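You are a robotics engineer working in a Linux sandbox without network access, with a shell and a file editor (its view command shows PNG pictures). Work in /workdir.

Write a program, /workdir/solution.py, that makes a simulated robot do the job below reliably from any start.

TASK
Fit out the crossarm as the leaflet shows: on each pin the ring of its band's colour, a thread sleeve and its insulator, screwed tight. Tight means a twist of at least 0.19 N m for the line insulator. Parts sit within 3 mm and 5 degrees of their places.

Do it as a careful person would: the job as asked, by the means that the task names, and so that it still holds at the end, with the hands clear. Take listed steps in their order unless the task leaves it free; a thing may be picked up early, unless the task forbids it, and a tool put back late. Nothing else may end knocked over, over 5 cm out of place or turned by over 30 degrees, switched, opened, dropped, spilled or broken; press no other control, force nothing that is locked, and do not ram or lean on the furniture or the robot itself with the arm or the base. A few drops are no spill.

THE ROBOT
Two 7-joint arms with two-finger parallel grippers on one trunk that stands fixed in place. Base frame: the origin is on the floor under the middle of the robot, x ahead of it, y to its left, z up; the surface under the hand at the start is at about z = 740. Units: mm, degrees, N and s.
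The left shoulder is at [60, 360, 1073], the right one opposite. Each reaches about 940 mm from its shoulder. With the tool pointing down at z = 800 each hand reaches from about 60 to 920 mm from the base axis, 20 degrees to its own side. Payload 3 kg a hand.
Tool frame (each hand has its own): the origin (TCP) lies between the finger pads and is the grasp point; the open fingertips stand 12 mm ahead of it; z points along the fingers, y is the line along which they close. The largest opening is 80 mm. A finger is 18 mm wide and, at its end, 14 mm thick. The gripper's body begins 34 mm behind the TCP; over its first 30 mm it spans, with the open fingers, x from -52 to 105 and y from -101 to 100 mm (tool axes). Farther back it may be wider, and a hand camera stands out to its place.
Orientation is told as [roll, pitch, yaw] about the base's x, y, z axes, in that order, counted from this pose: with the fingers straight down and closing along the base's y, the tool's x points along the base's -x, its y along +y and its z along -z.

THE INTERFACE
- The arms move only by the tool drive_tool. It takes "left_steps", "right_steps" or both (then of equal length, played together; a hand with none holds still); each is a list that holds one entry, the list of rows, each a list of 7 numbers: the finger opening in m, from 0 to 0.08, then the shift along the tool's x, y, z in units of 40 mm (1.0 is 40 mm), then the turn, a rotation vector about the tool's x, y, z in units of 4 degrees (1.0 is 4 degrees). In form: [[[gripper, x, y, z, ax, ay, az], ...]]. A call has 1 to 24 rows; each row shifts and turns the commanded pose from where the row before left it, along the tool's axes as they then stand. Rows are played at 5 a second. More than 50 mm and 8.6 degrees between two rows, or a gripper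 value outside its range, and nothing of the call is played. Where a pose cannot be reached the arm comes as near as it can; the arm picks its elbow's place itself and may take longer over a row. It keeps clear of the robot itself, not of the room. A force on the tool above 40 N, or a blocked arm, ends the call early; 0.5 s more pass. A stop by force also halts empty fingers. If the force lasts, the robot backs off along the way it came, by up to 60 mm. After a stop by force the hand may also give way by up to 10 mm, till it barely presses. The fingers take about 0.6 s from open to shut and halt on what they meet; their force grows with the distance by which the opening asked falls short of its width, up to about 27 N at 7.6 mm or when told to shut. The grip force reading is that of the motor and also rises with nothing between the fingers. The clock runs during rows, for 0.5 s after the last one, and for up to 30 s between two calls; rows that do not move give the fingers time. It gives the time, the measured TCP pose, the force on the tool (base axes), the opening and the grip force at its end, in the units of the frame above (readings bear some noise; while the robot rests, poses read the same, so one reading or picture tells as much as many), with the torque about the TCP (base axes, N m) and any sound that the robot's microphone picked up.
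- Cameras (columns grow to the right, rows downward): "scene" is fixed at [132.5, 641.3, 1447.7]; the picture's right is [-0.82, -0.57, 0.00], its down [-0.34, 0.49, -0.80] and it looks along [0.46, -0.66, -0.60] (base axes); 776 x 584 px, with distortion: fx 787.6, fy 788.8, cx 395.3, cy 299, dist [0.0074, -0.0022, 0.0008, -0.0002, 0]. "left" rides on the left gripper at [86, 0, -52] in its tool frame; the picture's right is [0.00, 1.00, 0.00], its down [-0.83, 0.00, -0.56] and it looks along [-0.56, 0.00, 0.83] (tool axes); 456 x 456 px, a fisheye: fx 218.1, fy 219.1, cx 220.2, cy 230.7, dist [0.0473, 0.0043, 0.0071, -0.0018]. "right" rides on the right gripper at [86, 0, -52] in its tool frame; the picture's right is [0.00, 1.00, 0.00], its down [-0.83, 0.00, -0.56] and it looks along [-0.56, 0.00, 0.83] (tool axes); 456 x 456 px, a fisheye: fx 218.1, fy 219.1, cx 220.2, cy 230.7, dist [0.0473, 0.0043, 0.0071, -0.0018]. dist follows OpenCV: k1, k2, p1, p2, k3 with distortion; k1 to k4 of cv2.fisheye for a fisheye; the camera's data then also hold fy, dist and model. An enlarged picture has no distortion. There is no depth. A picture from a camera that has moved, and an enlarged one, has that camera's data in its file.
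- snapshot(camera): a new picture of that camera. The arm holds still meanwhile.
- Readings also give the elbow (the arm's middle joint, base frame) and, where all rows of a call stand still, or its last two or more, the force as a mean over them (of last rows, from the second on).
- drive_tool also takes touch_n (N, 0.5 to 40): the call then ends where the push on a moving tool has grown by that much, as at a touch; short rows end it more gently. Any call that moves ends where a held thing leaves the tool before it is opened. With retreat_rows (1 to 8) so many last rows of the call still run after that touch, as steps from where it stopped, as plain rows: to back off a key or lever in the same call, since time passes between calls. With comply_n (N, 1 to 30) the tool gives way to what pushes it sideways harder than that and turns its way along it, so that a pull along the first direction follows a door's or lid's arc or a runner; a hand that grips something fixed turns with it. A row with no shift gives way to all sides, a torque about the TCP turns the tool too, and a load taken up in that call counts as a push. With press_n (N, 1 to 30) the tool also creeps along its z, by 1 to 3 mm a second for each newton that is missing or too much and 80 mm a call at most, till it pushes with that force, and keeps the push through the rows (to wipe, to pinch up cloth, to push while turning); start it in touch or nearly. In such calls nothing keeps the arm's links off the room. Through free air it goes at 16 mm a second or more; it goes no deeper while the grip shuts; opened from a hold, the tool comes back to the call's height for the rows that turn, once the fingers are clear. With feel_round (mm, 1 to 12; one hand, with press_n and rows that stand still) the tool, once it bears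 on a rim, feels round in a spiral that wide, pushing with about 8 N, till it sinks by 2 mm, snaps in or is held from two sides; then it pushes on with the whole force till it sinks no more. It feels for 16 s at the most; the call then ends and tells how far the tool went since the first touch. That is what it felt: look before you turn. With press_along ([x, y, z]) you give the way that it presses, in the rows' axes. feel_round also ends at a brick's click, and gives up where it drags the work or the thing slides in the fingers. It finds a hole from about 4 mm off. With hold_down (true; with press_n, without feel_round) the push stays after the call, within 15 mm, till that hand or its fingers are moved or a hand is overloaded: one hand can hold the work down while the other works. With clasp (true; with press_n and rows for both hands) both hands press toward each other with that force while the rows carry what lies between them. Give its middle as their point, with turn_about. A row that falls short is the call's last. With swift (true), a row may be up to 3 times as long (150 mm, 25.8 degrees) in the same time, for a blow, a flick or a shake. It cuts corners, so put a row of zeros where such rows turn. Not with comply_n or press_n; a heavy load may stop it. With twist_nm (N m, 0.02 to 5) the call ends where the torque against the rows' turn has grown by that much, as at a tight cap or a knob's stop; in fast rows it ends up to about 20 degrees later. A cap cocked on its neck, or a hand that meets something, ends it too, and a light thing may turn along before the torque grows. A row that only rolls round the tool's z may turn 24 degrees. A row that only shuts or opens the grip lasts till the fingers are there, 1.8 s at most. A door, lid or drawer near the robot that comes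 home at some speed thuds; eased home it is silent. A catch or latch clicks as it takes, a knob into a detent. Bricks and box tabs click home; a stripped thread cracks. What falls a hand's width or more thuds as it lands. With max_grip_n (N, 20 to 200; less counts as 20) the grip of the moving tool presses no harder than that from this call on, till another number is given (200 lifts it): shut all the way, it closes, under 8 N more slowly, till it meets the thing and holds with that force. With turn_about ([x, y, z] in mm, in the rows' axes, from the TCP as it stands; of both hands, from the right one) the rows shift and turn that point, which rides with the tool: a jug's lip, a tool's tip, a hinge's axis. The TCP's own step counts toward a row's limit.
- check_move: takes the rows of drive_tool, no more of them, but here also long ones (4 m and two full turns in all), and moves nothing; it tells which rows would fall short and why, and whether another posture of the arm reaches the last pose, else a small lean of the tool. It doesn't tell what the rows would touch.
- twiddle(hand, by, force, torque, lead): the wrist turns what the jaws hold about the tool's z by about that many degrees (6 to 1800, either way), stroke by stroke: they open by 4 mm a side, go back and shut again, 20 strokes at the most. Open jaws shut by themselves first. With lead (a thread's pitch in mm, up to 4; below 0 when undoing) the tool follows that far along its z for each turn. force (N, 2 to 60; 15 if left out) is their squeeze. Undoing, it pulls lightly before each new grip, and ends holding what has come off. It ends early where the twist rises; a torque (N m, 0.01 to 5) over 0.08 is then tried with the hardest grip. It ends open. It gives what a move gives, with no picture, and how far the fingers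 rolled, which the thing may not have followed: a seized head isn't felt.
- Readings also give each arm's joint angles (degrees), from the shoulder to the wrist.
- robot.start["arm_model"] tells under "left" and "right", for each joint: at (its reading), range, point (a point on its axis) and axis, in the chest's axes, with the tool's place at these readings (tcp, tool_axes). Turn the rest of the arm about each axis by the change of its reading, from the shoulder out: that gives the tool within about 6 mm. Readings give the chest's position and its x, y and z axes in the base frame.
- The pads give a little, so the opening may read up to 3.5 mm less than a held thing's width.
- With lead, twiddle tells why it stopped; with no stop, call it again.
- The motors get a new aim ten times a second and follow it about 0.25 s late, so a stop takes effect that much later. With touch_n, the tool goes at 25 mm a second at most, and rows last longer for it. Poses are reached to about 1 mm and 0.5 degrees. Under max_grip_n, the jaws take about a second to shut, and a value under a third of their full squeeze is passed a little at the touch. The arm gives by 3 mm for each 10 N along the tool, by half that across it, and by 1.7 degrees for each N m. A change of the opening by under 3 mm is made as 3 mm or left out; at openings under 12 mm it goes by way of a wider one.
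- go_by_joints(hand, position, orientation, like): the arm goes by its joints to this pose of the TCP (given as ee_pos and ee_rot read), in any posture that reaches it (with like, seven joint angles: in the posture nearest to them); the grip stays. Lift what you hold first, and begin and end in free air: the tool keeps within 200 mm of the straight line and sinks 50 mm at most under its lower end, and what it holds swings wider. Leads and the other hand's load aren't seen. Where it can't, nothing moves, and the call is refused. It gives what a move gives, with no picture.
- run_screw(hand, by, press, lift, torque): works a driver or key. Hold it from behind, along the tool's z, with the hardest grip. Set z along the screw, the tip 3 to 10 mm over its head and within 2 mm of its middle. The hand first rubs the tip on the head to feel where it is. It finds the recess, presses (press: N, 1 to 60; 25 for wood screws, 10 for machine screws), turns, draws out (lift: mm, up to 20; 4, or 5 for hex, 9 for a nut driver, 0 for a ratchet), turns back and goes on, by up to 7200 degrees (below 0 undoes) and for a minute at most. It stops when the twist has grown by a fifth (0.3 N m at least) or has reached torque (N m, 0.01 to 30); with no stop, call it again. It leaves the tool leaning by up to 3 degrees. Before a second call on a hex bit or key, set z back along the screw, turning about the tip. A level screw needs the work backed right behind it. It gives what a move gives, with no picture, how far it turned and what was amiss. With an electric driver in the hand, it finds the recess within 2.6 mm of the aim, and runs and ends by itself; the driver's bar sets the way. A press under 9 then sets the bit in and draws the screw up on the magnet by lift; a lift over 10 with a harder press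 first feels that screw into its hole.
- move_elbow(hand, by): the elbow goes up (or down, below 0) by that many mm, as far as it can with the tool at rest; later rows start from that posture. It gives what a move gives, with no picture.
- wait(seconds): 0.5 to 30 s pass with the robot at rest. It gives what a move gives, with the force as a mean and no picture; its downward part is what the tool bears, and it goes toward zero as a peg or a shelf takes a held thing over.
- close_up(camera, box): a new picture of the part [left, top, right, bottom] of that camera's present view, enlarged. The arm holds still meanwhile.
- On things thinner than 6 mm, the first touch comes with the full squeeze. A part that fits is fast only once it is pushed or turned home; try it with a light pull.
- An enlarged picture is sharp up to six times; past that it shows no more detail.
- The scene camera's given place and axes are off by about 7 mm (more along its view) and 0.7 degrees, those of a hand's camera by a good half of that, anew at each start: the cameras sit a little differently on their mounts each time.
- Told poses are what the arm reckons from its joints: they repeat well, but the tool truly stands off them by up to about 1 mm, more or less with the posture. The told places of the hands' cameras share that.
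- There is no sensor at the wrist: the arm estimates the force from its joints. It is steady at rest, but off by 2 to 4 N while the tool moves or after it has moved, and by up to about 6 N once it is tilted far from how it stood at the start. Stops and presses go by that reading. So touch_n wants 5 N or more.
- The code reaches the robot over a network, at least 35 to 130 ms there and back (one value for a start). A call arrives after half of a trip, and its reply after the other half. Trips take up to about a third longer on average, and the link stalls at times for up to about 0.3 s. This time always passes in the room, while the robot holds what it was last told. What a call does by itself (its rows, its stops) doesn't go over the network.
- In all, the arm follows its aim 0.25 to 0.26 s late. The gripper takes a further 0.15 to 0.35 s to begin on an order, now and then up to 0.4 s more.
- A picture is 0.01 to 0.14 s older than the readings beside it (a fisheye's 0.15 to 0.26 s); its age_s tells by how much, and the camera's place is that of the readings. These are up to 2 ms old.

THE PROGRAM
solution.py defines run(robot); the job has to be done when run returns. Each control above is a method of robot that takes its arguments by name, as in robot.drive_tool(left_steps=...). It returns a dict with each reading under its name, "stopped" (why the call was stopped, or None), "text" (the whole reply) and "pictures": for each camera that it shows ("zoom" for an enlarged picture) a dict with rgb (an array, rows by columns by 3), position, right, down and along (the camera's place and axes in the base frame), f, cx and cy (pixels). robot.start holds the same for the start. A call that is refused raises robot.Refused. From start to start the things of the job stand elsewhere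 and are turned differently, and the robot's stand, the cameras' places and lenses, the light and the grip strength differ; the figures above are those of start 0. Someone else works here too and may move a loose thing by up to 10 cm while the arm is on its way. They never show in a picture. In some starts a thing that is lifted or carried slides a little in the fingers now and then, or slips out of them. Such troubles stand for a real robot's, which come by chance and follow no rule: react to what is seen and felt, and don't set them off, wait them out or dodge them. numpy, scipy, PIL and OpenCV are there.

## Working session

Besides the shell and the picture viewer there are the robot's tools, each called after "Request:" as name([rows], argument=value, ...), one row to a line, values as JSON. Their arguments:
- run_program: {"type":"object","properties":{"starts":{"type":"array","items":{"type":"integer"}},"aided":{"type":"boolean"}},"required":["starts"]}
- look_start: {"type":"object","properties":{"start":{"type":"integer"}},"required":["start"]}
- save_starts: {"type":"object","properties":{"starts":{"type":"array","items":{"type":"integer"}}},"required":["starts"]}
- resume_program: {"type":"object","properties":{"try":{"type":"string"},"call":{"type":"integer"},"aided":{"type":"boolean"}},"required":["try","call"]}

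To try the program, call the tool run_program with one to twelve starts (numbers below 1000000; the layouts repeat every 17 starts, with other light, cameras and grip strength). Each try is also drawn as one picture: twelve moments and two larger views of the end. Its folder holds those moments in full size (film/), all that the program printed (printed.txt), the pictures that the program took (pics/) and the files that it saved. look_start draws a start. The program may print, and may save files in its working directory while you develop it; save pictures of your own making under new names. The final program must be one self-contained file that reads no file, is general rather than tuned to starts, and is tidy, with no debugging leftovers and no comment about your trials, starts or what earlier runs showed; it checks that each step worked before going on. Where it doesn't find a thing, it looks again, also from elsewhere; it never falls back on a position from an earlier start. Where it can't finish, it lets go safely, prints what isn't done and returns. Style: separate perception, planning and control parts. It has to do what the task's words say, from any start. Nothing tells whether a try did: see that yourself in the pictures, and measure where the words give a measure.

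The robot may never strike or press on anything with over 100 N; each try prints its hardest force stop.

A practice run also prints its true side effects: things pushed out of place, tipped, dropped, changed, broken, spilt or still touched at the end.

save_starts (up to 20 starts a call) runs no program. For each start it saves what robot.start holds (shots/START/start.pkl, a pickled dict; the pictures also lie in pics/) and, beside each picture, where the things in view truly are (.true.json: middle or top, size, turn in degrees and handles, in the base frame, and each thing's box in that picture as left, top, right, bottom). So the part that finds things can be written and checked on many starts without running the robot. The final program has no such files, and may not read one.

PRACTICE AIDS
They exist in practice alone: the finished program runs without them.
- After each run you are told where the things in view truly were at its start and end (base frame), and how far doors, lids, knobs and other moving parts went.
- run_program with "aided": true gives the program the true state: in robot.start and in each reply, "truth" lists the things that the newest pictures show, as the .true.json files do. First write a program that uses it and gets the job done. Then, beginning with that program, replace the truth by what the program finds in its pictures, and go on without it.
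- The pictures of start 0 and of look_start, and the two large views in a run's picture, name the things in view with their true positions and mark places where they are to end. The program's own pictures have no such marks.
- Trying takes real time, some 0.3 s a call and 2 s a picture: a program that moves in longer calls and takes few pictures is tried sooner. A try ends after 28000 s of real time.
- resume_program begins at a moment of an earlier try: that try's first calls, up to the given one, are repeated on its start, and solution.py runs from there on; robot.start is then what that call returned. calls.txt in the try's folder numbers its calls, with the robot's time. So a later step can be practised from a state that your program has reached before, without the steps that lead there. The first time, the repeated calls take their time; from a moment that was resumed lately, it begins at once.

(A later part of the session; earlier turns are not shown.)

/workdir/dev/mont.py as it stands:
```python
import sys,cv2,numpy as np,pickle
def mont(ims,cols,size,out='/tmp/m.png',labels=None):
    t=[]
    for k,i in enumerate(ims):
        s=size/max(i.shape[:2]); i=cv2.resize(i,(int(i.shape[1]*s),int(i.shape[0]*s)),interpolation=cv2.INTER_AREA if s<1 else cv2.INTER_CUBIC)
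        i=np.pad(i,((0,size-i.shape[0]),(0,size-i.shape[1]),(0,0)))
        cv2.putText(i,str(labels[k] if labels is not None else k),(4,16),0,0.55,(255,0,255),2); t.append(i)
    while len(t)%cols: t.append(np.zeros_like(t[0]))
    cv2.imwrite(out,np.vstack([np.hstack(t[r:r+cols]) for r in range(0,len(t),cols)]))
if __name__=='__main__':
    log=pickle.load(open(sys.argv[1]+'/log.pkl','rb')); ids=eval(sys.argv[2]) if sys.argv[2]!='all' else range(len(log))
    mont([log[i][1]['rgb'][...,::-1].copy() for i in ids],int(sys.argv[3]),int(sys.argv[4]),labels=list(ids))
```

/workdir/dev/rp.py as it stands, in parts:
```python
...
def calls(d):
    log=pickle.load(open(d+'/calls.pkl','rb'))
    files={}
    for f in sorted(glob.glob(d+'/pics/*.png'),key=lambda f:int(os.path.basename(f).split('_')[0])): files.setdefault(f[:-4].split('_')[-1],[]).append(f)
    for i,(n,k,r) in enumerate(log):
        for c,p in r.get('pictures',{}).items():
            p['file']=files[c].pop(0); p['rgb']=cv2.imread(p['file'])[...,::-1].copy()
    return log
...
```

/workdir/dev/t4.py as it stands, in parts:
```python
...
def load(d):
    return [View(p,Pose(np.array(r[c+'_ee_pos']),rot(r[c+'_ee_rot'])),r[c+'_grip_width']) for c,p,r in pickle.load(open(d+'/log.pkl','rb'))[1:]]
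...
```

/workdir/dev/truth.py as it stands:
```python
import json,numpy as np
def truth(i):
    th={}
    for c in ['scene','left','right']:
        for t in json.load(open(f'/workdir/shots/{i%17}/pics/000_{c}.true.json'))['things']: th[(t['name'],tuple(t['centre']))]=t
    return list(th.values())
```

```bash
cd /workdir/dev; cat src/e_control.py; cat src/a_model.py
```

```text
# ============================================================================
# Control
# ============================================================================

class Trouble(Exception):
    """A step did not go as it should."""


class Link:
    """The connection to the robot, with its latest readings."""

    def __init__(self, robot):
        self.robot, self.readings = robot, robot.start

    def call(self, control, **arguments):
        try:
            reply = getattr(self.robot, control)(**arguments)
        except self.robot.Refused as refusal:
            raise Trouble(f"{control} was refused: {refusal}")
        if "left_ee_pos" in reply:
            self.readings = reply
        return reply


def shares_of_way(size, ease):
    """Shares from just after 0 to 1, at most 1 / size apart; with ease, they start and end slowly."""
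    for count in itertools.count(max(1, int(np.ceil(size)))):
        steps = np.minimum(np.minimum(np.arange(count) + 1, count - np.arange(count)), 3 if ease else 1)
        if steps.max() * size <= 1.001 * steps.sum():
            return np.cumsum(steps) / steps.sum()


class Arm:
    """One arm with its gripper and camera."""
    ROWS_PER_CALL, ROW_SHIFT, ROW_TURN = 24, 45.0, 8.0

    def __init__(self, link, hand):
        self.link, self.hand = link, hand
        self.aim, self.aim_weight = self.pose, 3
        self.opening, self.shaken = 80.0, False
        picture = link.readings["pictures"][hand]
        first = View(picture, self.pose, self.width)
        self.lens, self.camera_in_tool = picture, self.pose.inverse() @ first.told
        self.mount, self.table_colour = np.zeros(6), first.table_colour

    # ---- readings

    def _read(self, name):
        return np.array(self.link.readings[f"{self.hand}_{name}"], float)

    @property
    def pose(self):
        return Pose(self._read("ee_pos"),
                    Rotation.from_euler("xyz", self._read("ee_rot"), degrees=True).as_matrix() @ TOOL_DOWN)

    @property
    def width(self):
        return float(self._read("grip_width"))

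    @property
    def joints(self):
        return self._read("joint angles")

    @property
    def twisted(self):
        """Whether the elbow has wandered far from its usual place, or the arm has failed to follow."""
        return self.shaken or abs(self.joints[2]) > 45

    @property
    def force(self):
        return self._read("contact_force")

    def holds(self, width):
        return self.opening == 0 and abs(self.width - width + 1) < 4

    # ---- pictures

    def wide_view(self):
        picture = self.link.call("snapshot", camera=self.hand)["pictures"][self.hand]
        view = View(picture, self.pose, self.width, self.mount)
        self.table_colour = view.table_colour
        return view

    def close_view(self, points, margin):
        """An enlarged picture that shows these points with so many mm around them."""
        camera = self.pose @ self.camera_in_tool
        now = dict(self.lens, position=camera.origin, **dict(zip(("right", "down", "along"), camera.axes.T)))
        wide = View(now, mount=self.mount, table_colour=self.table_colour)
        pixels = wide.project(points)
        low, high = pixels.min(0), pixels.max(0)
        half = (high - low).max() / 2 + margin * wide.pixels_per_mm(np.mean(points, 0))
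        half = np.clip(half, wide.size[0] / 12, wide.size[0] / 3)
        middle = np.clip((low + high) / 2, half, wide.size - half)
        box = [int(edge) for edge in (*(middle - half), *(middle + half))]
        picture = self.link.call("close_up", camera=self.hand, box=box)["pictures"]["zoom"]
        return View(picture, self.pose, self.width, self.mount, self.table_colour)

    # ---- motion

    def _way(self, goals, shift, turn_by, ease=False):
        """Poses from the aim through the goals, each within this shift and turn of the one before."""
        way, roll = [self.aim], self.joints[6]
        for goal in goals:
            angles = swing(self.hand, way[-1], goal, roll)
            change = angles[1] - angles[0]
            size = max(np.linalg.norm(goal.origin - way[-1].origin) / shift,
                       (abs(change[3]) + np.linalg.norm(change[:3])) / turn_by)
            way += between(way[-1], goal, angles, shares_of_way(size, ease))
            roll += SIDE[self.hand] * change[3]
        return way

    def _row(self, start, goal):
        step = start.inverse() @ goal
        return [float(value) for value in (self.opening / 1000, *step.origin / 40,
                                           *Rotation.from_matrix(step.axes).as_rotvec(degrees=True) / 4)]

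    def drive(self, rows, **options):
        return self.link.call("drive_tool", **{f"{self.hand}_steps": [rows]}, **options)

    def still_rows(self, count):
        return [self._row(self.aim, self.aim)] * count

    def lose_aim(self):
        """After a call that moved the commanded pose by itself, start from the measured one."""
        self.aim, self.aim_weight = self.pose, 1

    def _track_aim(self):
        """The commanded pose isn't told, so it is averaged from the poses reached in free air."""
        shift = self.pose.origin - self.aim.origin
        roll = Rotation.from_matrix(self.pose.axes @ self.aim.axes.T).as_rotvec()
        if np.linalg.norm(shift) > 2.5 or np.degrees(np.linalg.norm(roll)) > 1.2:
            return self.lose_aim()
        self.aim_weight = min(self.aim_weight + 1, 5)
        self.aim = Pose(self.aim.origin + shift / self.aim_weight,
                        Rotation.from_rotvec(roll / self.aim_weight).as_matrix() @ self.aim.axes)

    def move(self, *goals, step=ROW_SHIFT, touch=None):
        """Go through the goals on straight lines. With touch (N), tell whether it was met."""
        way = self._way(goals, step, self.ROW_TURN, ease=touch is None)
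        options = {} if touch is None else {"touch_n": touch}
        for first in range(0, len(way) - 1, self.ROWS_PER_CALL):
            poses = way[first:first + self.ROWS_PER_CALL + 1]
            reply = self.drive([self._row(*pair) for pair in zip(poses, poses[1:])], **options)
            if reply["stopped"]:
                self.lose_aim()
                if touch is not None and "force" in reply["stopped"]:
                    return True
                raise Trouble(f"the {self.hand} arm was stopped: {reply['stopped']}")
            self.aim = poses[-1]
            if "out of reach" in reply["text"]:
                self._check_arrival()
        if np.linalg.norm(self.pose.origin - self.aim.origin) > 4:
            self.drive(self.still_rows(3))
        self._check_arrival()
        self._track_aim()
        return False

    def _check_arrival(self):
        missed = np.linalg.norm(self.pose.origin - self.aim.origin)
        askew = np.degrees(Rotation.from_matrix(self.pose.axes @ self.aim.axes.T).magnitude())
        if missed > 8 or askew > 4:
            self.shaken = True
            self.lose_aim()
            raise Trouble(f"the {self.hand} arm fell short by {missed:.0f} mm and {askew:.0f} degrees")

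    def can_follow(self, goals):
        """Whether the arm would get through these poses."""
        way = self._way(goals, 400, 50)[:self.ROWS_PER_CALL + 1]
        rows = [self._row(*pair) for pair in zip(way, way[1:])]
        text = self.link.call("check_move", **{f"{self.hand}_steps": [rows]})["text"]
        DBG("check", len(rows), text[:230]) if "fall short" in text else None
        return "would fall short" not in text

    def settle(self, goal, within=0.45):
        """Nudge the tool till it is measured over the goal; friction holds it back a little."""
        for _ in range(4):
            miss = at_height(goal.origin - self.pose.origin, 0)
            if np.linalg.norm(miss) < within:
                return
            self.drive([self._row(self.aim, self.aim.shifted(0.7 * miss))] + self.still_rows(1))
            self.aim = self.aim.shifted(0.7 * miss)

    def straighten(self, position, posture):
        """Go by the joints to a place in free air, pointing down, in that posture."""
        self.link.call("go_by_joints", hand=self.hand, position=[float(value) for value in position],
                       orientation=[0, 0, 0], like=list(posture))
        self.shaken = False
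        self.lose_aim()

    def _press_down(self, rows, force, **options):
        self.drive(rows, press_n=force, press_along=[float(value) for value in -self.aim.axes[2]], **options)
        self.lose_aim()

    def feel_down(self, force):
        """From a touch on a rim, feel for the hole and push straight down till it sinks no more."""
        self._press_down(self.still_rows(4), force, feel_round=3.5)

    def wipe(self, shift, force):
        """Press down on what is just under the fingertips, and move sideways."""
        self._press_down(self.still_rows(7) + [self._row(self.aim, self.aim.shifted(shift / 12))] * 12, force)

    def twiddle(self, opening, degrees, torque):
        """Screw in what lies between the fingers. Tells whether the twist ended it."""
        self.set_opening(opening)
        reply = self.link.call("twiddle", hand=self.hand, by=degrees, torque=torque, lead=THREAD_PITCH)
        DBG("twiddle", [l for l in reply["text"].split("\n") if not l.startswith(("left", "right", "chest"))], self.pose.origin)
        self.lose_aim()
        self.opening = min(self.width, 80.0)
        return "twist" in reply["text"]

    def set_opening(self, opening):
        """Open to so many mm; 0 grips."""
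        if opening != self.opening:
            self.opening = float(opening)
            self.drive(self.still_rows(1))


"""Fit out the crossarm: a ring, a thread sleeve and an insulator on each pin.

Parts of this file: the job's model, perception, planning, control, the job.
Units are mm, degrees, N and N m; places are in the base frame.
"""
import itertools
from dataclasses import dataclass, field, replace
from functools import cached_property, lru_cache

import cv2
import numpy as np
from scipy.optimize import least_squares
from scipy.spatial.transform import Rotation
from scipy.stats import qmc

# ============================================================================
# Model: what the leaflet asks for, and the shapes of the things and the hand
# ============================================================================

HANDS = ("left", "right")
BAND_COLOURS = ("yellow", "green", "red", "blue")
INSULATOR_FOR = {"yellow": "brown", "green": "brown", "red": "brown", "blue": "white"}
KIND_OF = {**dict.fromkeys(BAND_COLOURS, "ring"), "orange": "sleeve",
           "brown": "insulator", "white": "insulator"}
STEPS = ("ring", "sleeve", "insulator")

UP = np.array([0.0, 0.0, 1.0])
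TABLE_Z = 740.0
BAR_BOTTOM, BAR_TOP, NUT_TOP, PIN_STEP, PIN_TOP = TABLE_Z + np.array([12, 52, 58, 109, 140.0])
BAR_HALF_WIDTH, BAND_HALF_LENGTH, BAR_OVERHANG, PIN_SPACING = 20.0, 34.0, 45.0, 200.0
LEAFLET_HALF_WIDTH, LEAFLET_LEAN, LEAFLET_HEIGHT, LEAFLET_DEPTH = 210.0, 125.0, 265.0, 193.0

# Round parts as convex pieces, each a list of (radius, height over the foot).
PROFILE = {
    "ring": [[(17, 0), (18, 1), (18, 15), (17, 16)]],
    "sleeve": [[(10, 0), (10.4, 1), (10.4, 27), (9, 31)]],
    "insulator": [[(37, 0), (39.5, 4.5), (39, 16), (33, 33.5), (20, 46)],
                  [(20, 46), (20, 56)],
                  [(20, 56), (25, 61), (25, 72), (21, 80.5), (11, 85)]],
}
HEIGHT = {"ring": 16.0, "sleeve": 31.0, "insulator": 85.0}
RADIUS = {"ring": 18.0, "sleeve": 10.5, "insulator": 40.0}
GRIP_WIDTH = {"ring": 36.0, "sleeve": 21.0, "insulator": 50.0}
SEAT_Z = {"ring": NUT_TOP, "sleeve": PIN_TOP - 28.0, "insulator": PIN_TOP - 57.0}
RESTING_TILTS = {"ring": (0, 90), "sleeve": (0, 90, 180), "insulator": (0, 104, 180)}
RING_HOLE, THREAD_PITCH, THREAD_LENGTH = 9.0, 4.0, 12.0

TOOL_DOWN = np.diag([-1.0, 1.0, -1.0])
FINGER_TIP, PALM, CAMERA_IN_TOOL = 12.0, 34.0, (86.0, 0.0, -52.0)


def unit(vector):
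    return vector / np.linalg.norm(vector)


def turn(axis, degrees):
    return Rotation.from_rotvec(np.radians(degrees) * np.asarray(axis, float)).as_matrix()


def angle_between(a, b):
    return np.degrees(np.arccos(np.clip(unit(a) @ unit(b), -1, 1)))


def heading(degrees):
    return np.array([np.cos(np.radians(degrees)), np.sin(np.radians(degrees)), 0.0])


def bearing(vector):
    return np.degrees(np.arctan2(vector[1], vector[0]))


def wrap(degrees):
    return (degrees + 180.0) % 360.0 - 180.0


def at_height(point, z):
    return np.array([point[0], point[1], z], float)


def shortest_turn(a, b):
    """The least rotation that takes direction a to direction b."""
    axis = np.cross(a, b)
    if np.linalg.norm(axis) < 1e-9:
        return np.eye(3) if a @ b > 0 else turn(unit(np.cross(a, [0.6, 0.8, 0.1])), 180)
    return turn(unit(axis), angle_between(a, b))


@dataclass(frozen=True, eq=False)
class Pose:
    """A frame: its origin, and its axes as the columns of a matrix."""
    origin: np.ndarray
    axes: np.ndarray = field(default_factory=lambda: np.eye(3))

    def apply(self, points):
        return np.asarray(points, float) @ self.axes.T + self.origin

    def local(self, points):
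        return (np.asarray(points, float) - self.origin) @ self.axes

    def __matmul__(self, other):
        return Pose(self.apply(other.origin), self.axes @ other.axes)

    def inverse(self):
        return Pose(-self.origin @ self.axes, self.axes.T)

    def shifted(self, by):
        return Pose(self.origin + by, self.axes)

    def at_height(self, z):
        return Pose(at_height(self.origin, z), self.axes)

    @property
    def axis(self):
        return self.axes[:, 2]


def box_corners(low, high):
    return np.array(list(itertools.product(*zip(low, high))), float)


def lathe(profile, sides=48):
    a = np.linspace(0, 2 * np.pi, sides, endpoint=False)
    return np.vstack([np.c_[r * np.cos(a), r * np.sin(a), np.full(sides, z)] for r, z in profile])


SHAPE = {kind: [lathe(piece) for piece in pieces] for kind, pieces in PROFILE.items()}
NUT_SHAPE = lathe([(14.5, BAR_TOP - TABLE_Z), (14.5, NUT_TOP + 1.2 - TABLE_Z)], 6) @ turn(UP, 30)
PIN_SHAPE = [lathe([(r, z - TABLE_Z) for r, z in piece]) for piece in (
    [(8, NUT_TOP), (8, PIN_STEP), (6.5, PIN_STEP + 3)],
    [(6.5, PIN_STEP + 3), (6.5, PIN_TOP - 2), (5, PIN_TOP)])]


def finger_boxes(opening):
    """The fingers as boxes (low corner, high corner) in the tool frame."""
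    half = opening / 2
    one = [((-9, half, -6), (9, half + 14, FINGER_TIP)),
           ((-10, half + 5, -18), (10, half + 21, -6)),
           ((-11, half + 8, -PALM), (11, half + 27, -18))]
    return one + [((lo[0], -hi[1], lo[2]), (hi[0], -lo[1], hi[2])) for lo, hi in one]


BODY_BOXES = [((-20, -105, -85), (20, 105, -PALM)),      # palm
              ((-32, -105, -150), (32, 105, -85)),       # back of the hand
              ((-45, -45, -190), (45, 45, -105)),        # flange
              ((-53, -16, -86), (-20, 16, -44)),         # box beside the palm
              ((72, -13, -80), (98, 13, -48)),           # camera
              ((98, -13, -80), (106, 13, -59)),
              ((20, -6, -100), (72, 6, -68))]            # camera stalk


def resting(kind, place, tilt=0.0, direction=0.0):
    """A part's pose on the table: its middle over the place, its top tilted toward the direction."""
    axes = turn(UP, direction) @ turn([0, 1, 0], tilt)
    lowest = min((piece @ axes[2]).min() for piece in SHAPE[kind])
    return Pose(at_height(place - axes[:, 2] * HEIGHT[kind] / 2, TABLE_Z - lowest), axes)


@dataclass(eq=False)
class Part:
    """A loose part. Its frame has the origin at its foot and z along its axis."""
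    colour: str
    pose: Pose
    quality: float = 1.0

    @property
    def kind(self):
        return KIND_OF[self.colour]

    @property
    def middle(self):
        return self.pose.apply([0, 0, HEIGHT[self.kind] / 2])

    @property
    def lies(self):
        return abs(self.pose.axis[2]) < 0.7

    def pieces(self):
        return [self.pose.apply(piece) for piece in SHAPE[self.kind]]

    def reversed(self):
        return replace(self, pose=self.pose @ Pose(UP * HEIGHT[self.kind], turn([0, 1, 0], 180)))


@dataclass(eq=False)
class Pin:
    """A pin. Its frame lies on the table under it, with x along the crossarm."""
    colour: str
    pose: Pose
    seen_by: dict = field(default_factory=dict)
    mounted: list = field(default_factory=list)     # the kinds of part that were put on it
    done: list = field(default_factory=list)        # those that were then found to sit right

    def place(self, hand=None):
        """Where the pin stands as that hand reckons it."""
        return self.seen_by.get(hand, self.pose).origin

    def colour_for(self, kind):
        return {"ring": self.colour, "sleeve": "orange", "insulator": INSULATOR_FOR[self.colour]}[kind]

    def pieces(self):
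        on_pin = [piece + UP * (SEAT_Z[kind] - TABLE_Z) for kind in self.mounted for piece in SHAPE[kind]]
        return [self.pose.apply(piece) for piece in [NUT_SHAPE, *PIN_SHAPE, *on_pin]]


@dataclass(eq=False)
class Bench:
    """All that is known to be on the table."""
    pins: list
    leaflet: Pose = None
    parts: list = field(default_factory=list)

    @property
    def bar(self):
        """The crossarm's frame: on the table under its middle, x along it."""
        ends = self.pins[0].pose.origin, self.pins[-1].pose.origin
        return Pose(at_height(np.mean(ends, 0), TABLE_Z), turn(UP, bearing(ends[1] - ends[0])))

    def bar_boxes(self):
        """The crossarm's tube and its two feet, in its own frame."""
        half = 1.5 * PIN_SPACING + BAR_OVERHANG
        boxes = [((-half, -BAR_HALF_WIDTH, BAR_BOTTOM - TABLE_Z), (half, BAR_HALF_WIDTH, BAR_TOP - TABLE_Z))]
        for x in (-PIN_SPACING, PIN_SPACING):
            boxes += [((x - 24, -42, 0), (x + 24, 42, 16)), ((x - 16, -26, 0), (x + 16, 26, 42))]
        return boxes

    def fixed_pieces(self, but=None):
        pieces = [self.bar.apply(box_corners(*box)) for box in self.bar_boxes()]
        pieces += [piece for pin in self.pins if pin is not but for piece in pin.pieces()]
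        if self.leaflet is not None:
            levels = np.linspace(0, 1, 23)
            for pair in zip(levels, levels[1:]):
                pieces.append(self.leaflet.apply(
                    [(x, y, share * LEAFLET_HEIGHT) for y in (-LEAFLET_HALF_WIDTH, LEAFLET_HALF_WIDTH) for share in pair
                     for x in (share * LEAFLET_LEAN, LEAFLET_DEPTH + share * (LEAFLET_LEAN - LEAFLET_DEPTH))]))
        return pieces

    def pieces(self, *but):
        """The convex pieces of all things but these pins and parts."""
        pin = next((thing for thing in but if thing in self.pins), None)
        return self.fixed_pieces(pin) + [piece for part in self.parts if part not in but for piece in part.pieces()]

    def still_loose(self, colour):
        """How many parts of a colour are not fitted yet."""
        return sum(pin.colour_for(KIND_OF[colour]) == colour and KIND_OF[colour] not in pin.done for pin in self.pins)
```

```bash
cd /workdir; ls runs | tail -15; cut -c1-330 runs/025_start37/debug.txt | grep -v "^.*examine " | head -90
```

```text
023_start21
024_start11
024_start19
024_start22
024_start23
025_start34
025_start35
025_start36
025_start37
025_start38
025_start39
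025_start40
025_start41
025_start42
025_start43
[36] calibrate [ 0.28 -0.6  -0.04  0.23  0.24 -0.21  0.03 -3.85  1.79 -3.4   1.33 -3.38
  1.3 ] 0.79
[56] calibrate [ 2.57 -0.48  1.21 -0.07  0.25 -0.09  0.28 -4.21  3.38 -4.06  3.04 -3.44
  3.21] 0.88
[56] parts [('brown', [684.0, -107.0], 0.75), ('brown', [684.0, -317.0], 0.74), ('brown', [661.0, 443.0], 0.71), ('white', [697.0, 294.0], 0.78), ('orange', [415.0, -35.0], 0.82), ('orange', [651.0, -2.0], 0.8), ('orange', [481.0, -142.0], 0.8), ('orange', [636.0, 81.0], 0.76), ('yellow', [346.0, -51.0], 0.62), ('green', [522.0,
[65] pick left yellow 0.34 34.7 [0.43 0.21 0.6 ] 0 0 pin  T:[-0.5, -0.1, 0.0]/0
[67] hold yellow 0.76 [-1.   0.7  0. ] 0  T:[0.1, -0.8, 0.2]/0 0
[68] lowered ring False 0.4 [ 0.2 -0.7 -1. ]
[72] ring step 1.52 801.0
[72] on pin ring 3.0 T:[0.4, -0.8, 0.0]/0
[79] pick left green 3.92 35.1 [ 0.54 -0.01 -0.08] 10 10 pin  T:[-0.5, -0.3, 0.0]/0
[81] hold green 0.78 [0.  0.7 0. ] 0  T:[-0.2, -0.4, -0.5]/0 0
[85] lowered ring False 0.9 [0.5 0.9 1.3]
[89] ring step 0.58 800.5
[89] on pin ring 2.5 T:[0.5, -0.7, 0.0]/0
[96] pick left red 0.41 34.4 [0.38 0.09 0.9 ] 0 0 pin  T:[-0.8, 0.5, 0.0]/0
[98] hold red 0.77 [-0.   0.7  1. ] 0  T:[-0.1, -0.0, -0.3]/0 0
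[103] lowered ring False 0.0 [1.3 0.  0.1]
[107] ring step 1.08 798.5
[107] on pin ring 0.5 T:[-0.9, -0.0, 0.0]/0
[116] pick right blue 0.44 34.6 [-0.37 -0.22  0.3 ] 0 0 pin  T:[1.4, -0.1, 0.0]/0
[118] hold blue 0.66 [0.  0.7 0. ] 0  T:[0.7, -0.0, -0.4]/0 0
[120] lowered ring False -0.7 [ 0.3 -0.9  0.7]
[125] ring step 0.84 799.0
[125] on pin ring 1.0 T:[1.8, 0.0, 0.0]/0
[129] bore 0.9 0.7 0.6
[134] pick left orange 0.91 20.5 [-0.12 -0.38  0.  ] 0 0 pin  T:[-0.9, -0.6, 0.5]/0
[136] hold orange 0.62 [ 0.   0.7 -0. ] 0  T:[-0.8, -0.3, 0.2]/0 0
[138] lowered sleeve True -0.1 [ 0.6 -1.4 -0.7]
[142] on pin q 0.82
[142] on pin sleeve -0.5 T:[0.4, -0.8, -0.5]/0
[146] bore 0.91 0.6 0.3
[155] pick right orange 1.46 20.7 [-0.43 -0.3  -0.6 ] 0 0 pin  T:[0.8, 0.6, 0.5]/0
[157] hold orange 0.71 [ 0.   0.7 -0. ] 0  T:[0.4, 0.5, 0.1]/1 0
[162] lowered sleeve True 24.9 [ 0.  -2.5  2.3]
[163] felt sleeve -0.39 [-0.1  0.3  1.9]
[168] on pin q 0.86
[168] on pin sleeve 1.0 T:[0.7, -0.4, -0.5]/0
[173] bore 0.9 0.6 0.3
[178] pick right orange 0.74 20.7 [ 0.1  -0.58  0.4 ] 0 0 pin  T:[0.8, 0.7, 0.5]/0
[180] hold orange 0.58 [0.  0.7 0. ] 0  T:[0.3, 0.4, -0.2]/0 0
[183] lowered sleeve True 0.1 [0.4 0.6 2.6]
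[187] on pin q 0.09
[187] on pin sleeve None T:[8.0, -2.0, 53.5]/0
[189] on pin q 0.1
[189] on pin sleeve None T:[5.0, 5.0, 53.5]/0
[191] on pin q 0.08
[191] on pin sleeve None T:[-3.0, 7.0, 53.5]/0
[191] TROUBLE work_on ['red', 'sleeve'] the sleeve is not on the pin 
[196] TROUBLE work_on ['red', 'sleeve'] the orange sleeve is no longer where it was 
[200] TROUBLE work_on ['red', 'sleeve'] the orange sleeve is no longer where it was 
[205] bore 0.9 0.5 0.2
[210] pick right orange 0.86 21.1 [ 0.21 -0.08 -0.5 ] 0 0 pin  T:[1.2, -0.1, 0.5]/0
[212] hold orange 0.56 [0.  0.7 0. ] 0  T:[0.9, 0.7, -0.6]/0 0
[214] lowered sleeve True 0.0 [ 0.  -0.1  0.7]
[218] on pin q 0.84
[218] on pin sleeve 0.5 T:[0.8, 0.0, -0.5]/0
[224] examine2 [512.37 322.52 750.4 ] [-0.91 -0.41  0.  ] 0.83 T:[-1.4, -0.5, 0.6]/90
[226] bore 0.56 4.2 1.2
[233] pick left orange 16.97 20.0 [ 0.32 -0.08  0.3 ] 8 84 pin cramped T:[-1.4, -0.5, 0.6]/90
[236] hold orange 0.72 [ 1.99  0.   -0.21] 0  T:[-0.1, 0.3, 0.8]/3 0
[239] lowered sleeve True -0.17 [3.4 4.8 3.8]
[243] on pin q 0.83
[243] on pin sleeve -1.5 T:[-0.9, -0.0, -0.5]/0
[255] pick left brown 2.28 49.9 [-0.33 -0.    0.1 ] 0 0 pin  T:[-0.0, -0.8, -0.5]/0
[257] hold brown 0.7 [ 0.   0.7 -0. ] 0  T:[-0.2, 0.1, -0.1]/0 0
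[259] lowered insulator True 1.4 [-1.7  1.2 -0.4]
[263] on pin q 0.83
[263] on pin insulator 11.0 T:[-0.6, -0.8, 12.5]/0
[267] pick left brown 0.0 49.1 [-0.25 -0.3   0.6 ] 0 None aside  T:[-0.6, -0.8, 1.5]/0
[269] twiddle ['time_s: 552.6', 'stops so far: 1, the hardest at 57 N', 'fingers rolled: 1050.0', 'strokes: 7'] [570.1 370.4 889.4]
[271] twiddle ['time_s: 577.2', 'stops so far: 1, the hardest at 57 N', 'fingers rolled: 21.0', 'strokes: 2', 'stopped: the twist at the wrist rose to the torque asked for'] [569.7 370.8 888.9]
[275] on pin q 0.82
[275] on pin insulator 0.5 T:[-0.6, -0.8, 0.5]/0
[285] pick right brown 2.31 49.9 [-0.02  0.34  0.1 ] 0 0 pin  T:[1.3, 0.7, 0.5]/0
[287] hold brown 0.67 [ 0.   0.7 -0. ] 0  T:[-0.0, 0.5, -0.3]/0 0
[289] lowered insulator True 3.1 [ 0.9 -1.4 -1.8]
[294] on pin q 0.84
[294] on pin insulator 11.5 T:[-0.5, -0.7, 12.5]/0
[299] pick left brown 0.0 50.0 [-0.22  0.15 -0.8 ] 0 None aside  T:[-0.5, -0.7, 1.0]/0
[301] twiddle ['time_s: 694.9', 'stops so far: 1, the hardest at 57 N', 'fingers rolled: 1080.0', 'strokes: 7'] [570.3 170.8 889. ]
[303] twiddle ['time_s: 719.3', 'stops so far: 1, the hardest at 57 N', 'fingers rolled: 1.0', 'strokes: 2', 'stopped: the twist at the wrist rose to the torque asked for'] [570.3 170.9 889. ]
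[307] on pin q 0.84
[307] on pin insulator -1.0 T:[-0.5, -0.7, 0.5]/0
[315] pick right brown 2.26 49.5 [ 0.23 -0.43  0.2 ] 0 0 pin  T:[0.8, 0.6, 0.5]/0
[317] hold brown 0.68 [-0. -0. -0.] 0  T:[0.4, 0.2, 0.2]/0 0
[321] lowered insulator True 1.0 [-0.2 -0.8 -2.1]
[325] on pin q 0.82
[325] on pin insulator 11.5 T:[1.0, 0.0, 12.5]/0
[329] pick right brown 0.0 49.9 [ 0.47 -0.59  0.3 ] 0 None aside  T:[1.0, 0.0, 1.0]/0
```

```bash
cd /workdir; cat dev/t20.py dev/t33.py dev/wrap.py; grep -n -i "stop" runs/025_start37/calls.txt | cut -c1-260 | head -20; ls runs/025_start37
```

```text
import pickle,sys,numpy as np
log=pickle.load(open('/workdir/runs/'+sys.argv[1]+'/calls.pkl','rb'))
a,b=int(sys.argv[2]),int(sys.argv[3])
for i in range(a,b+1):
    n,k,r=log[i]
    if n in('close_up','snapshot','check_move'): continue
    h='right' if 'right_steps' in k or k.get('hand')=='right' or k.get('camera')=='right' else 'left'
    p=np.array(r.get(h+'_ee_pos'))
    t=[(x['name'].split()[-1][:3],x['centre'],x['tilt']) for x in r.get('truth',[]) if np.linalg.norm(np.array(x['centre'][:2])-p[:2])<30 and ('ring' not in x['name'] or len(sys.argv)>4)]
    print(i,n[:5],{x:y for x,y in k.items() if 'steps' not in x and x!='hand'} or '',*p,r.get(h+'_ee_rot'),r.get(h+'_grip_width'),r.get(h+'_contact_force'),r.get(h+'_moment'),(r.get('stopped') or '')[:20],[l for l in r.get('text','').split('\n') if 'sound' in l or 'heard' in l] or '',t)
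import pickle,sys,numpy as np
log=pickle.load(open('/workdir/runs/'+sys.argv[1]+'/calls.pkl','rb'))
for i in range(int(sys.argv[2]),int(sys.argv[3])+1):
    n,k,r=log[i]
    if n in('close_up','snapshot'): continue
    h='right' if 'right_steps' in k or k.get('hand')=='right' else 'left'
    ex=[l[:200] for l in r.get('text','').split('\n') if not l.startswith(('left_','right_','chest','time_s','left joints','right joints','stops so','picture'))]
    if n=='check_move': print(i,n,ex); continue
    print(i,n[:5],h[0],len(k.get(h+'_steps',[[]])[0]),np.round(r[h+'_ee_pos']).astype(int),np.round(r[h+'_ee_rot']).astype(int),np.round(r[h+'_joint angles']).astype(int),r[h+'_grip_width'],ex or '')


# ---- development wrapper
import pickle as _pk, sys as _sys, time as _time, traceback as _tb
class _Logged:
    def __init__(s, robot):
        s._r = robot; s.start = robot.start; s.Refused = robot.Refused; s.log = [("start", {}, s._slim(robot.start))]
    def _slim(s, r):
        r = dict(r); r["pictures"] = {c: {k: v for k, v in p.items() if k != "rgb"} for c, p in r.get("pictures", {}).items()}; return r
    def __getattr__(s, name):
        def f(**k):
            try: r = getattr(s._r, name)(**k)
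            except s.Refused as e:
                s.log.append((name, k, {"refused": str(e)})); raise
            s.log.append((name, k, s._slim(r))); return r
        return f
_run = run
_L = None
def DBG(*a):
    _f.write("[%d] " % (len(_L.log) - 1) + " ".join(str(np.round(x, 2)) if isinstance(x, (np.ndarray, float, np.floating)) else str(x) for x in a) + "\n"); _f.flush()
def run(robot):
    global _L, _f
    _L = _Logged(robot); _f = open("debug.txt", "w")
    try: _run(_L)
    finally: _pk.dump(_L.log, open("calls.pkl", "wb"))
def TRUE(point, kind=""):
    th = [t for t in _L.log[-1][2].get("truth", []) if kind in t["name"]]
    if not th: return "T:-"
    t = min(th, key=lambda t: np.linalg.norm(np.array(t["centre"]) - point))
    return "T:%s/%s" % (np.round(np.array(t["centre"]) - point, 1).tolist(), t["tilt"])
calls.pkl
calls.txt
debug.txt
film
film.png
pics
printed.txt
solution.py
```

```bash
cd /workdir/dev; python3 t20.py 025_start37 176 202 | cut -c1-300; echo; python3 t20.py 025_start37 263 272 | cut -c1-300; cat ../runs/025_start37/printed.txt; ls ../runs/025_start37/pics | sed -n 1,200p | tr '\n' ' ' | cut -c1-1500
```

```text
176 drive {'touch_n': 8.0} 416.0 -34.1 762.3 [-0.1, -0.1, 89.8] 36.7 [-0.8, 0.3, 2.2] [-0.1, -0.24, 0.01]   [('sle', [417.0, -34.0, 755.0], 0)]
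177 drive  416.3 -35.3 762.4 [-0.1, -0.1, 89.8] 36.7 [-0.6, 0.5, 1.7] [-0.03, -0.23, 0.01]   [('sle', [417.0, -34.0, 755.0], 0)]
178 drive  416.3 -35.3 762.4 [-0.1, -0.1, 89.8] 20.7 [-0.6, 0.6, 1.7] [-0.06, -0.21, -0.01]   [('sle', [417.0, -34.0, 756.0], 0)]
179 drive  568.6 -29.9 916.1 [0.1, 0.2, 75.1] 20.7 [-0.1, -0.3, 0.5] [-0.07, -0.14, 0.03]   [('sle', [569.0, -29.0, 909.0], 0)]
181 drive  568.6 -31.0 916.1 [0.1, 0.2, 75.1] 20.7 [0.3, -0.1, 0.6] [-0.12, -0.09, -0.02]   [('sle', [569.0, -30.0, 909.0], 0)]
182 drive  568.6 -30.9 916.1 [0.1, 0.2, 75.1] 20.7 [0.3, -0.1, 0.6] [-0.12, -0.1, -0.02]   [('sle', [569.0, -30.0, 909.0], 0)]
183 drive {'touch_n': 6.0} 569.3 -30.5 874.5 [0.1, 0.2, 75.1] 20.7 [0.4, 0.6, 2.6] [-0.21, -0.13, 0.09] stopped in row 16 (r  [('sle', [570.0, -30.0, 868.0], 0)]
184 drive  563.1 -29.0 874.2 [0.1, 0.3, 75.3] 34.6 [-16.0, -0.4, 3.4] [-0.03, -0.17, -0.18]   [('sle', [570.0, -30.0, 868.0], 3)]
185 drive  569.2 -30.5 924.1 [0.1, 0.2, 75.1] 36.7 [-1.3, 0.1, -1.2] [-0.06, -0.25, -0.03]   [('sle', [578.0, -32.0, 917.0], 0)]
186 drive  569.1 -30.5 927.9 [0.1, 0.2, 75.1] 36.7 [-1.0, 0.3, -2.2] [0.07, -0.2, -0.14]   [('sle', [577.0, -32.0, 921.0], 0)]
188 drive  568.6 -30.6 927.2 [-0.3, -0.2, 135.2] 36.7 [0.2, -1.3, 0.5] [0.14, -0.04, 0.09]   [('sle', [574.0, -24.0, 921.0], 0)]
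190 drive  568.9 -30.5 927.5 [-0.2, 0.2, -164.7] 36.7 [-1.0, -0.2, 0.1] [-0.01, -0.24, -0.06]   [('sle', [566.0, -23.0, 921.0], 0)]
192 drive  568.7 -30.6 1009.6 [-0.2, 0.2, -164.9] 36.7 [0.1, 0.3, -0.7] [-0.08, -0.1, -0.02]   [('sle', [566.0, -23.0, 1003.0], 0)]
193 drive  568.7 -30.5 1010.0 [-0.2, 0.2, -164.8] 79.9 [0.0, 0.3, -0.7] [-0.03, -0.09, 0.0]   [('sle', [560.0, -2.0, 1003.0], 0)]
195 drive  288.1 28.6 885.0 [-0.3, 0.2, 90.1] 79.9 [1.2, 0.0, 2.9] [-0.11, -0.02, 0.02]   [('sle', [318.0, 30.0, 878.0], 0)]
197 drive  288.5 29.0 1010.4 [-0.1, 0.0, 89.8] 79.9 [0.6, 0.2, -0.9] [0.0, -0.01, -0.1]   [('sle', [318.0, 30.0, 1004.0], 0)]
199 drive  370.0 254.6 885.1 [0.5, 0.0, 120.0] 79.9 [0.0, 0.2, 2.1] [-0.16, -0.17, -0.07]   [('sle', [395.0, 270.0, 878.0], 1)]
201 drive  368.9 253.4 1010.0 [0.2, -0.1, 120.0] 79.9 [0.6, -1.1, -0.2] [0.06, -0.03, -0.07]  ['heard: thud'] []

264 drive  571.1 370.4 941.0 [0.0, -0.2, -43.6] 72.5 [-0.9, -0.4, 1.0] [0.02, -0.14, 0.02]   [('sle', [570.0, 370.0, 867.0], 0), ('ins', [570.0, 370.0, 878.0], 0)]
265 drive {'touch_n': 8.0} 570.6 370.0 901.8 [0.1, -0.1, -43.9] 72.5 [0.4, 1.3, 0.0] [-0.04, -0.05, 0.02]   [('sle', [570.0, 370.0, 867.0], 0), ('ins', [570.0, 370.0, 878.0], 0)]
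266 drive  570.6 371.2 901.8 [0.1, -0.1, -43.9] 72.5 [1.3, 1.4, 0.2] [-0.07, 0.02, 0.0]   [('sle', [570.0, 370.0, 867.0], 0), ('ins', [570.0, 370.0, 878.0], 0)]
267 drive  570.4 370.5 901.6 [0.0, 0.0, -44.0] 49.1 [-1.2, -2.7, 3.5] [0.01, 0.01, -0.05]   [('sle', [570.0, 370.0, 867.0], 0), ('ins', [570.0, 370.0, 878.0], 0)]
268 drive  570.4 370.4 901.6 [0.0, 0.0, -44.0] 72.2 [1.8, 0.2, 2.8] [0.05, 0.06, -0.01]   [('sle', [570.0, 370.0, 867.0], 0), ('ins', [570.0, 370.0, 878.0], 0)]
269 twidd {'by': 1080.0, 'torque': 0.5, 'lead': 4.0} 570.1 370.4 889.4 [0.7, 0.1, 165.4] 74.2 [0.9, 1.7, 0.4] [-0.17, 0.03, 0.07]   [('sle', [570.0, 370.0, 867.0], 0), ('ins', [570.0, 370.0, 866.0], 0)]
270 drive  570.1 370.5 889.4 [0.7, 0.1, 165.4] 74.2 [0.9, 1.7, 0.4] [-0.18, 0.04, 0.07]   [('sle', [570.0, 370.0, 867.0], 0), ('ins', [570.0, 370.0, 866.0], 0)]
271 twidd {'by': 1080.0, 'torque': 0.5, 'lead': 4.0} 569.7 370.8 888.9 [0.0, -0.3, -45.0] 74.5 [0.7, -0.4, -0.2] [0.14, -0.09, 0.14] the twist at the wri  [('sle', [570.0, 370.0, 867.0], 0), ('ins', [570.0, 370.0, 866.0], 0)]
272 drive  569.7 370.8 888.9 [0.0, -0.3, -45.0] 71.6 [0.7, -0.3, -0.2] [0.13, -0.07, 0.14]   [('sle', [570.0, 370.0, 867.0], 0), ('ins', [570.0, 370.0, 866.0], 0)]
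setback: the sleeve is not on the pin
setback: the orange sleeve is no longer where it was
setback: the orange sleeve is no longer where it was
done
000_left.json 000_left.png 000_right.json 000_right.png 000_scene.json 000_scene.png 003_left.json 003_left.png 006_left.json 006_left.png 008_left.json 008_left.png 010_left.json 010_left.png 014_right.json 014_right.png 016_right.json 016_right.png 019_right.json 019_right.png 021_right.json 021_right.png 024_zoom.json 024_zoom.png 026_zoom.json 026_zoom.png 029_zoom.json 029_zoom.png 031_zoom.json 031_zoom.png 034_zoom.json 034_zoom.png 036_zoom.json 036_zoom.png 039_zoom.json 039_zoom.png 041_zoom.json 041_zoom.png 044_zoom.json 044_zoom.png 049_zoom.json 049_zoom.png 052_zoom.json 052_zoom.png 054_zoom.json 054_zoom.png 057_zoom.json 057_zoom.png 059_zoom.json 059_zoom.png 062_zoom.json 062_zoom.png 064_zoom.json 064_zoom.png 067_zoom.json 067_zoom.png 069_zoom.json 069_zoom.png 072_left.json 072_left.png 073_zoom.json 073_zoom.png 083_zoom.json 083_zoom.png 089_zoom.json 089_zoom.png 092_left.json 092_left.png 093_zoom.json 093_zoom.png 100_zoom.json 100_zoom.png 110_zoom.json 110_zoom.png 112_left.json 112_left.png 113_zoom.json 113_zoom.png 121_zoom.json 121_zoom.png 131_zoom.json 131_zoom.png 135_right.json 135_right.png 136_zoom.json 136_zoom.png 144_zoom.json 144_zoom.png 152_zoom.json 152_zoom.png 156_left.json 156_left.png 157_zoom.json 157_zoom.png 165_zoom.json 165_zoom.png 172_zoom.json 172_zoom.png 175_right.json 175_right.png 176_zoom.json 176_zoom.png 188_zoom.json 188_zoom.png 201_zoom.json 201_zoom.png 206_right.json 206_right.png 207_zoom.json 207_zoom.p
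```

```bash
cd /workdir/dev; cat rp.py | head -40; ls ../runs/025_start37/pics | grep png | sed -n 44,62p | tr '\n' ' '; sed -n 180,200p ../runs/025_start37/calls.txt | cut -c1-200; python3 - <<'E'
import pickle
log=pickle.load(open('/workdir/runs/025_start37/calls.pkl','rb'))
for i in (183,184,185): print(i, log[i][2]['text'][:1500]); print()
prev=None
for i,(n,k,r) in enumerate(log):
    s=[l for l in r.get('text','').split('\n') if l.startswith('stops so')]
    if s and s!=prev: print(i,n,s); prev=s
E
```

```text
import glob,pickle,time,sys,os
from mont import mont
from truth import truth
def DBG(*a): pass
def TRUE(*a): pass
for f in sorted(glob.glob('/workdir/dev/src/*.py')): exec(compile(open(f).read(),f,'exec'))
np.set_printoptions(precision=3,suppress=True,linewidth=170)
def rot(rpy): return Rotation.from_euler('xyz',rpy,degrees=True).as_matrix()@TOOL_DOWN
def calls(d):
    log=pickle.load(open(d+'/calls.pkl','rb'))
    files={}
    for f in sorted(glob.glob(d+'/pics/*.png'),key=lambda f:int(os.path.basename(f).split('_')[0])): files.setdefault(f[:-4].split('_')[-1],[]).append(f)
    for i,(n,k,r) in enumerate(log):
        for c,p in r.get('pictures',{}).items():
            p['file']=files[c].pop(0); p['rgb']=cv2.imread(p['file'])[...,::-1].copy()
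    return log
def views_of(d,mounts=None):
    out={};tc={}
    for i,(n,k,r) in enumerate(calls(d)):
        if 'left_ee_pos' in r: last=r
        if n in('snapshot','close_up') and k['camera']!='scene':
            h=k['camera'];p=list(r['pictures'].values())[0]
            v=View(p,Pose(np.array(last[h+'_ee_pos']),rot(last[h+'_ee_rot'])),last[h+'_grip_width'],mounts[h] if mounts else np.zeros(6),tc.get(h) if n=='close_up' else None)
            tc[h]=v.table_colour; v.hand=h; v.call=i; out[i]=v
    return out
COL={'yellow':(0,255,255),'green':(0,255,0),'blue':(255,0,0),'red':(0,0,255),'orange':(0,140,255),'brown':(20,50,120),'white':(255,255,255),'table':(60,90,90)}
def classes(v):
    o=np.zeros_like(v.rgb)
    for k in list(COL)[::-1]: o[v.looks_like(k)>.5]=COL[k]
    return o
def bgr(v): return v.rgb[...,::-1].copy()
def draw(im,v,pieces,col=(255,0,255)):
    cv2.drawContours(im,cv2.findContours(v.silhouette(pieces).astype(np.uint8),cv2.RETR_LIST,1)[0],-1,col,1); return im
import re
def mounts_of(d):
    t=open(d+'/debug.txt').read()
    ms=re.findall(r'calibrate \[([^\]]*)\]',t)
    ms=[np.array(m.split(),float)[:6] for m in ms]
    return {'right':ms[0],'left':ms[-1]}
def dbg(d,key):
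144_zoom.png 152_zoom.png 156_left.png 157_zoom.png 165_zoom.png 172_zoom.png 175_right.png 176_zoom.png 188_zoom.png 201_zoom.png 206_right.png 207_zoom.png 214_zoom.png 222_zoom.png 224_zoom.png 226_zoom.png 229_right.png 232_right.png 234_right.png 180 330.8 s close_up
181 332.1 s drive_tool
182 333.1 s drive_tool
183 337.2 s drive_tool
184 338.4 s drive_tool
185 339.4 s drive_tool
186 340.5 s drive_tool
187 340.6 s close_up
188 343.3 s drive_tool
189 343.4 s close_up
190 346.1 s drive_tool
191 346.2 s close_up
192 347.3 s drive_tool
193 349.0 s drive_tool
194 349.2 s snapshot
195 355.5 s drive_tool
196 355.6 s snapshot
197 357.2 s drive_tool
198 357.3 s snapshot
199 361.0 s drive_tool
200 361.1 s snapshot
183 time_s: 337.2
left_ee_pos: [450.6, 541.3, 1098.7]
left_ee_rot: [-0.3, -0.1, -0.4]
left_contact_force: [1.2, 0.6, -1.7]
left_moment: [0.0, 0.13, -0.02]
left_grip_width: 37.3
left_grasp_force: 0.0
left_joint angles: [-26.5, -21.6, 1.4, 137.1, 0.9, 64.4, -26.0]
left_elbow: [26.0, 340.9, 1397.0]
right_ee_pos: [569.3, -30.5, 874.5]
right_ee_rot: [0.1, 0.2, 75.1]
right_contact_force: [0.4, 0.6, 2.6]
right_moment: [-0.21, -0.13, 0.09]
right_grip_width: 20.7
right_grasp_force: 36.7
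right_joint angles: [14.0, 26.8, 19.5, 114.5, -13.4, 41.0, -33.2]
right_elbow: [258.9, -282.3, 1320.1]
right joints allow a turn about the tool's z of: [190.0, -200.0]
chest position: [0.1, -0.0, 1073.1]
chest axes: [[1.0, 0.0, 0.0], [0.0, 1.0, 0.0], [0.0, 0.0, 1.0]]
stopped in row 16 (right hand): the force on the tool changed by as much as was asked; the commanded pose now lies on the row's line, as far along as the tool got

184 time_s: 338.4
left_ee_pos: [450.1, 541.2, 1099.0]
left_ee_rot: [-0.3, -0.2, -0.4]
left_contact_force: [1.8, 0.9, 0.5]
left_mean force: [1.38, 0.7, -0.38]
left_moment: [-0.07, 0.17, 0.05]
left_grip_width: 37.3
left_grasp_force: 0.2
left_joint angles: [-26.5, -21.6, 1.4, 137.1, 0.9, 64.4, -26.0]
left_elbow: [26.0, 340.9, 1397.0]
right_ee_pos: [563.1, -29.0, 874.2]
right_ee_rot: [0.1, 0.3, 75.3]
right_contact_force: [-16.0, -0.4, 3.4]
right_mean force: [-11.16, -0.32, 3.4]
right_moment: [-0.03, -0.17, -0.18]
right_grip_width: 34.6
right_grasp_force: 0.1
right_joint angles: [14.2, 26.4, 19.7, 115.3, -13.4, 40.8, -33.0]
right_elbow: [257.0, -280.9, 1322.0]
right joints allow a turn about the tool's z of: [190.0, -200.0]
chest position: [-0.4, -0.0, 1073.1]
chest axes: [[1.0, 0.0, 0.0005], [0.0, 1.0, 0.0], [-0.0005, 0.0, 1.0]]

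185 time_s: 339.4
left_ee_pos: [450.9, 541.2, 1098.7]
left_ee_rot: [-0.3, -0.1, -0.4]
left_contact_force: [-0.2, -1.0, -1.0]
left_moment: [0.11, 0.0, 0.05]
left_grip_width: 37.3
left_grasp_force: 0.1
left_joint angles: [-26.5, -21.6, 1.4, 137.1, 0.9, 64.4, -26.0]
left_elbow: [26.0, 340.9, 1397.0]
right_ee_pos: [569.2, -30.5, 924.1]
right_ee_rot: [0.1, 0.2, 75.1]
right_contact_force: [-1.3, 0.1, -1.2]
right_moment: [-0.06, -0.25, -0.03]
right_grip_width: 36.7
right_grasp_force: 0.1
right_joint angles: [12.8, 21.7, 21.2, 113.9, -10.7, 46.4, -35.1]
right_elbow: [237.1, -289.1, 1338.1]
right joints allow a turn about the tool's z of: [160.0, -200.0]
chest position: [0.3, -0.0, 1073.1]
chest axes: [[1.0, 0.0, -0.0002], [0.0, 1.0, 0.0], [0.0002, 0.0, 1.0]]

259 drive_tool ['stops so far: 1, the hardest at 57 N']
```

```bash
cd /workdir/dev; python3 - <<'E'
import cv2
from mont import mont
d='/workdir/runs/025_start37/pics/'
mont([cv2.imread(d+f) for f in ('214_zoom.png','222_zoom.png','224_zoom.png','226_zoom.png','229_right.png','232_right.png')],3,450)
E
python3 - <<'E'
import pickle,glob
for d in sorted(glob.glob('/workdir/runs/02[0-9]_*'))+sorted(glob.glob('/workdir/runs/01[5-9]_*')):
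    try: log=pickle.load(open(d+'/calls.pkl','rb'))
    except Exception as e: continue
    prev=None
    for i,(n,k,r) in enumerate(log):
        s=[l for l in r.get('text','').split('\n') if l.startswith('stops so')]
        if s and s!=prev:
            h='right' if 'right_steps' in k or k.get('hand')=='right' else 'left'
            print(d[-12:],i,n,{x:y for x,y in k.items() if 'steps' not in x},len(k.get(h+'_steps',[[]])[0]),r[h+'_ee_pos'][2],r[h+'_grip_width'],s[0][13:], (r.get('stopped') or '')[:50]); prev=s
E
```

```text
s/021_start9 264 twiddle {'hand': 'right', 'by': 1080.0, 'force': 25, 'torque': 0.5, 'lead': 4.0} 0 893.8 49.6  1, the hardest at 40 N the force on the tool passed its limit at 40 N (th
/022_start12 260 twiddle {'hand': 'left', 'by': 1080.0, 'force': 25, 'torque': 0.5, 'lead': 4.0} 0 895.1 49.9  1, the hardest at 40 N the force on the tool passed its limit at 40 N (th
/022_start16 305 drive_tool {'touch_n': 6.0} 21 902.4 49.0  1, the hardest at 42 N stopped in row 21 (right hand): the force on the t
/022_start16 314 twiddle {'hand': 'right', 'by': 1080.0, 'force': 25, 'torque': 0.5, 'lead': 4.0} 0 898.3 49.6  2, the hardest at 42 N the force on the tool passed its limit at 40 N (th
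/024_start19 295 drive_tool {} 1 903.2 49.7  1, the hardest at 40 N stopped in row 1 (left hand): the force on the too
/025_start35 232 drive_tool {} 1 900.9 49.8  1, the hardest at 40 N stopped in row 1 (left hand): the force on the too
/025_start37 259 drive_tool {'touch_n': 6.0} 21 903.5 49.5  1, the hardest at 57 N stopped in row 21 (left hand): the force on the to
```

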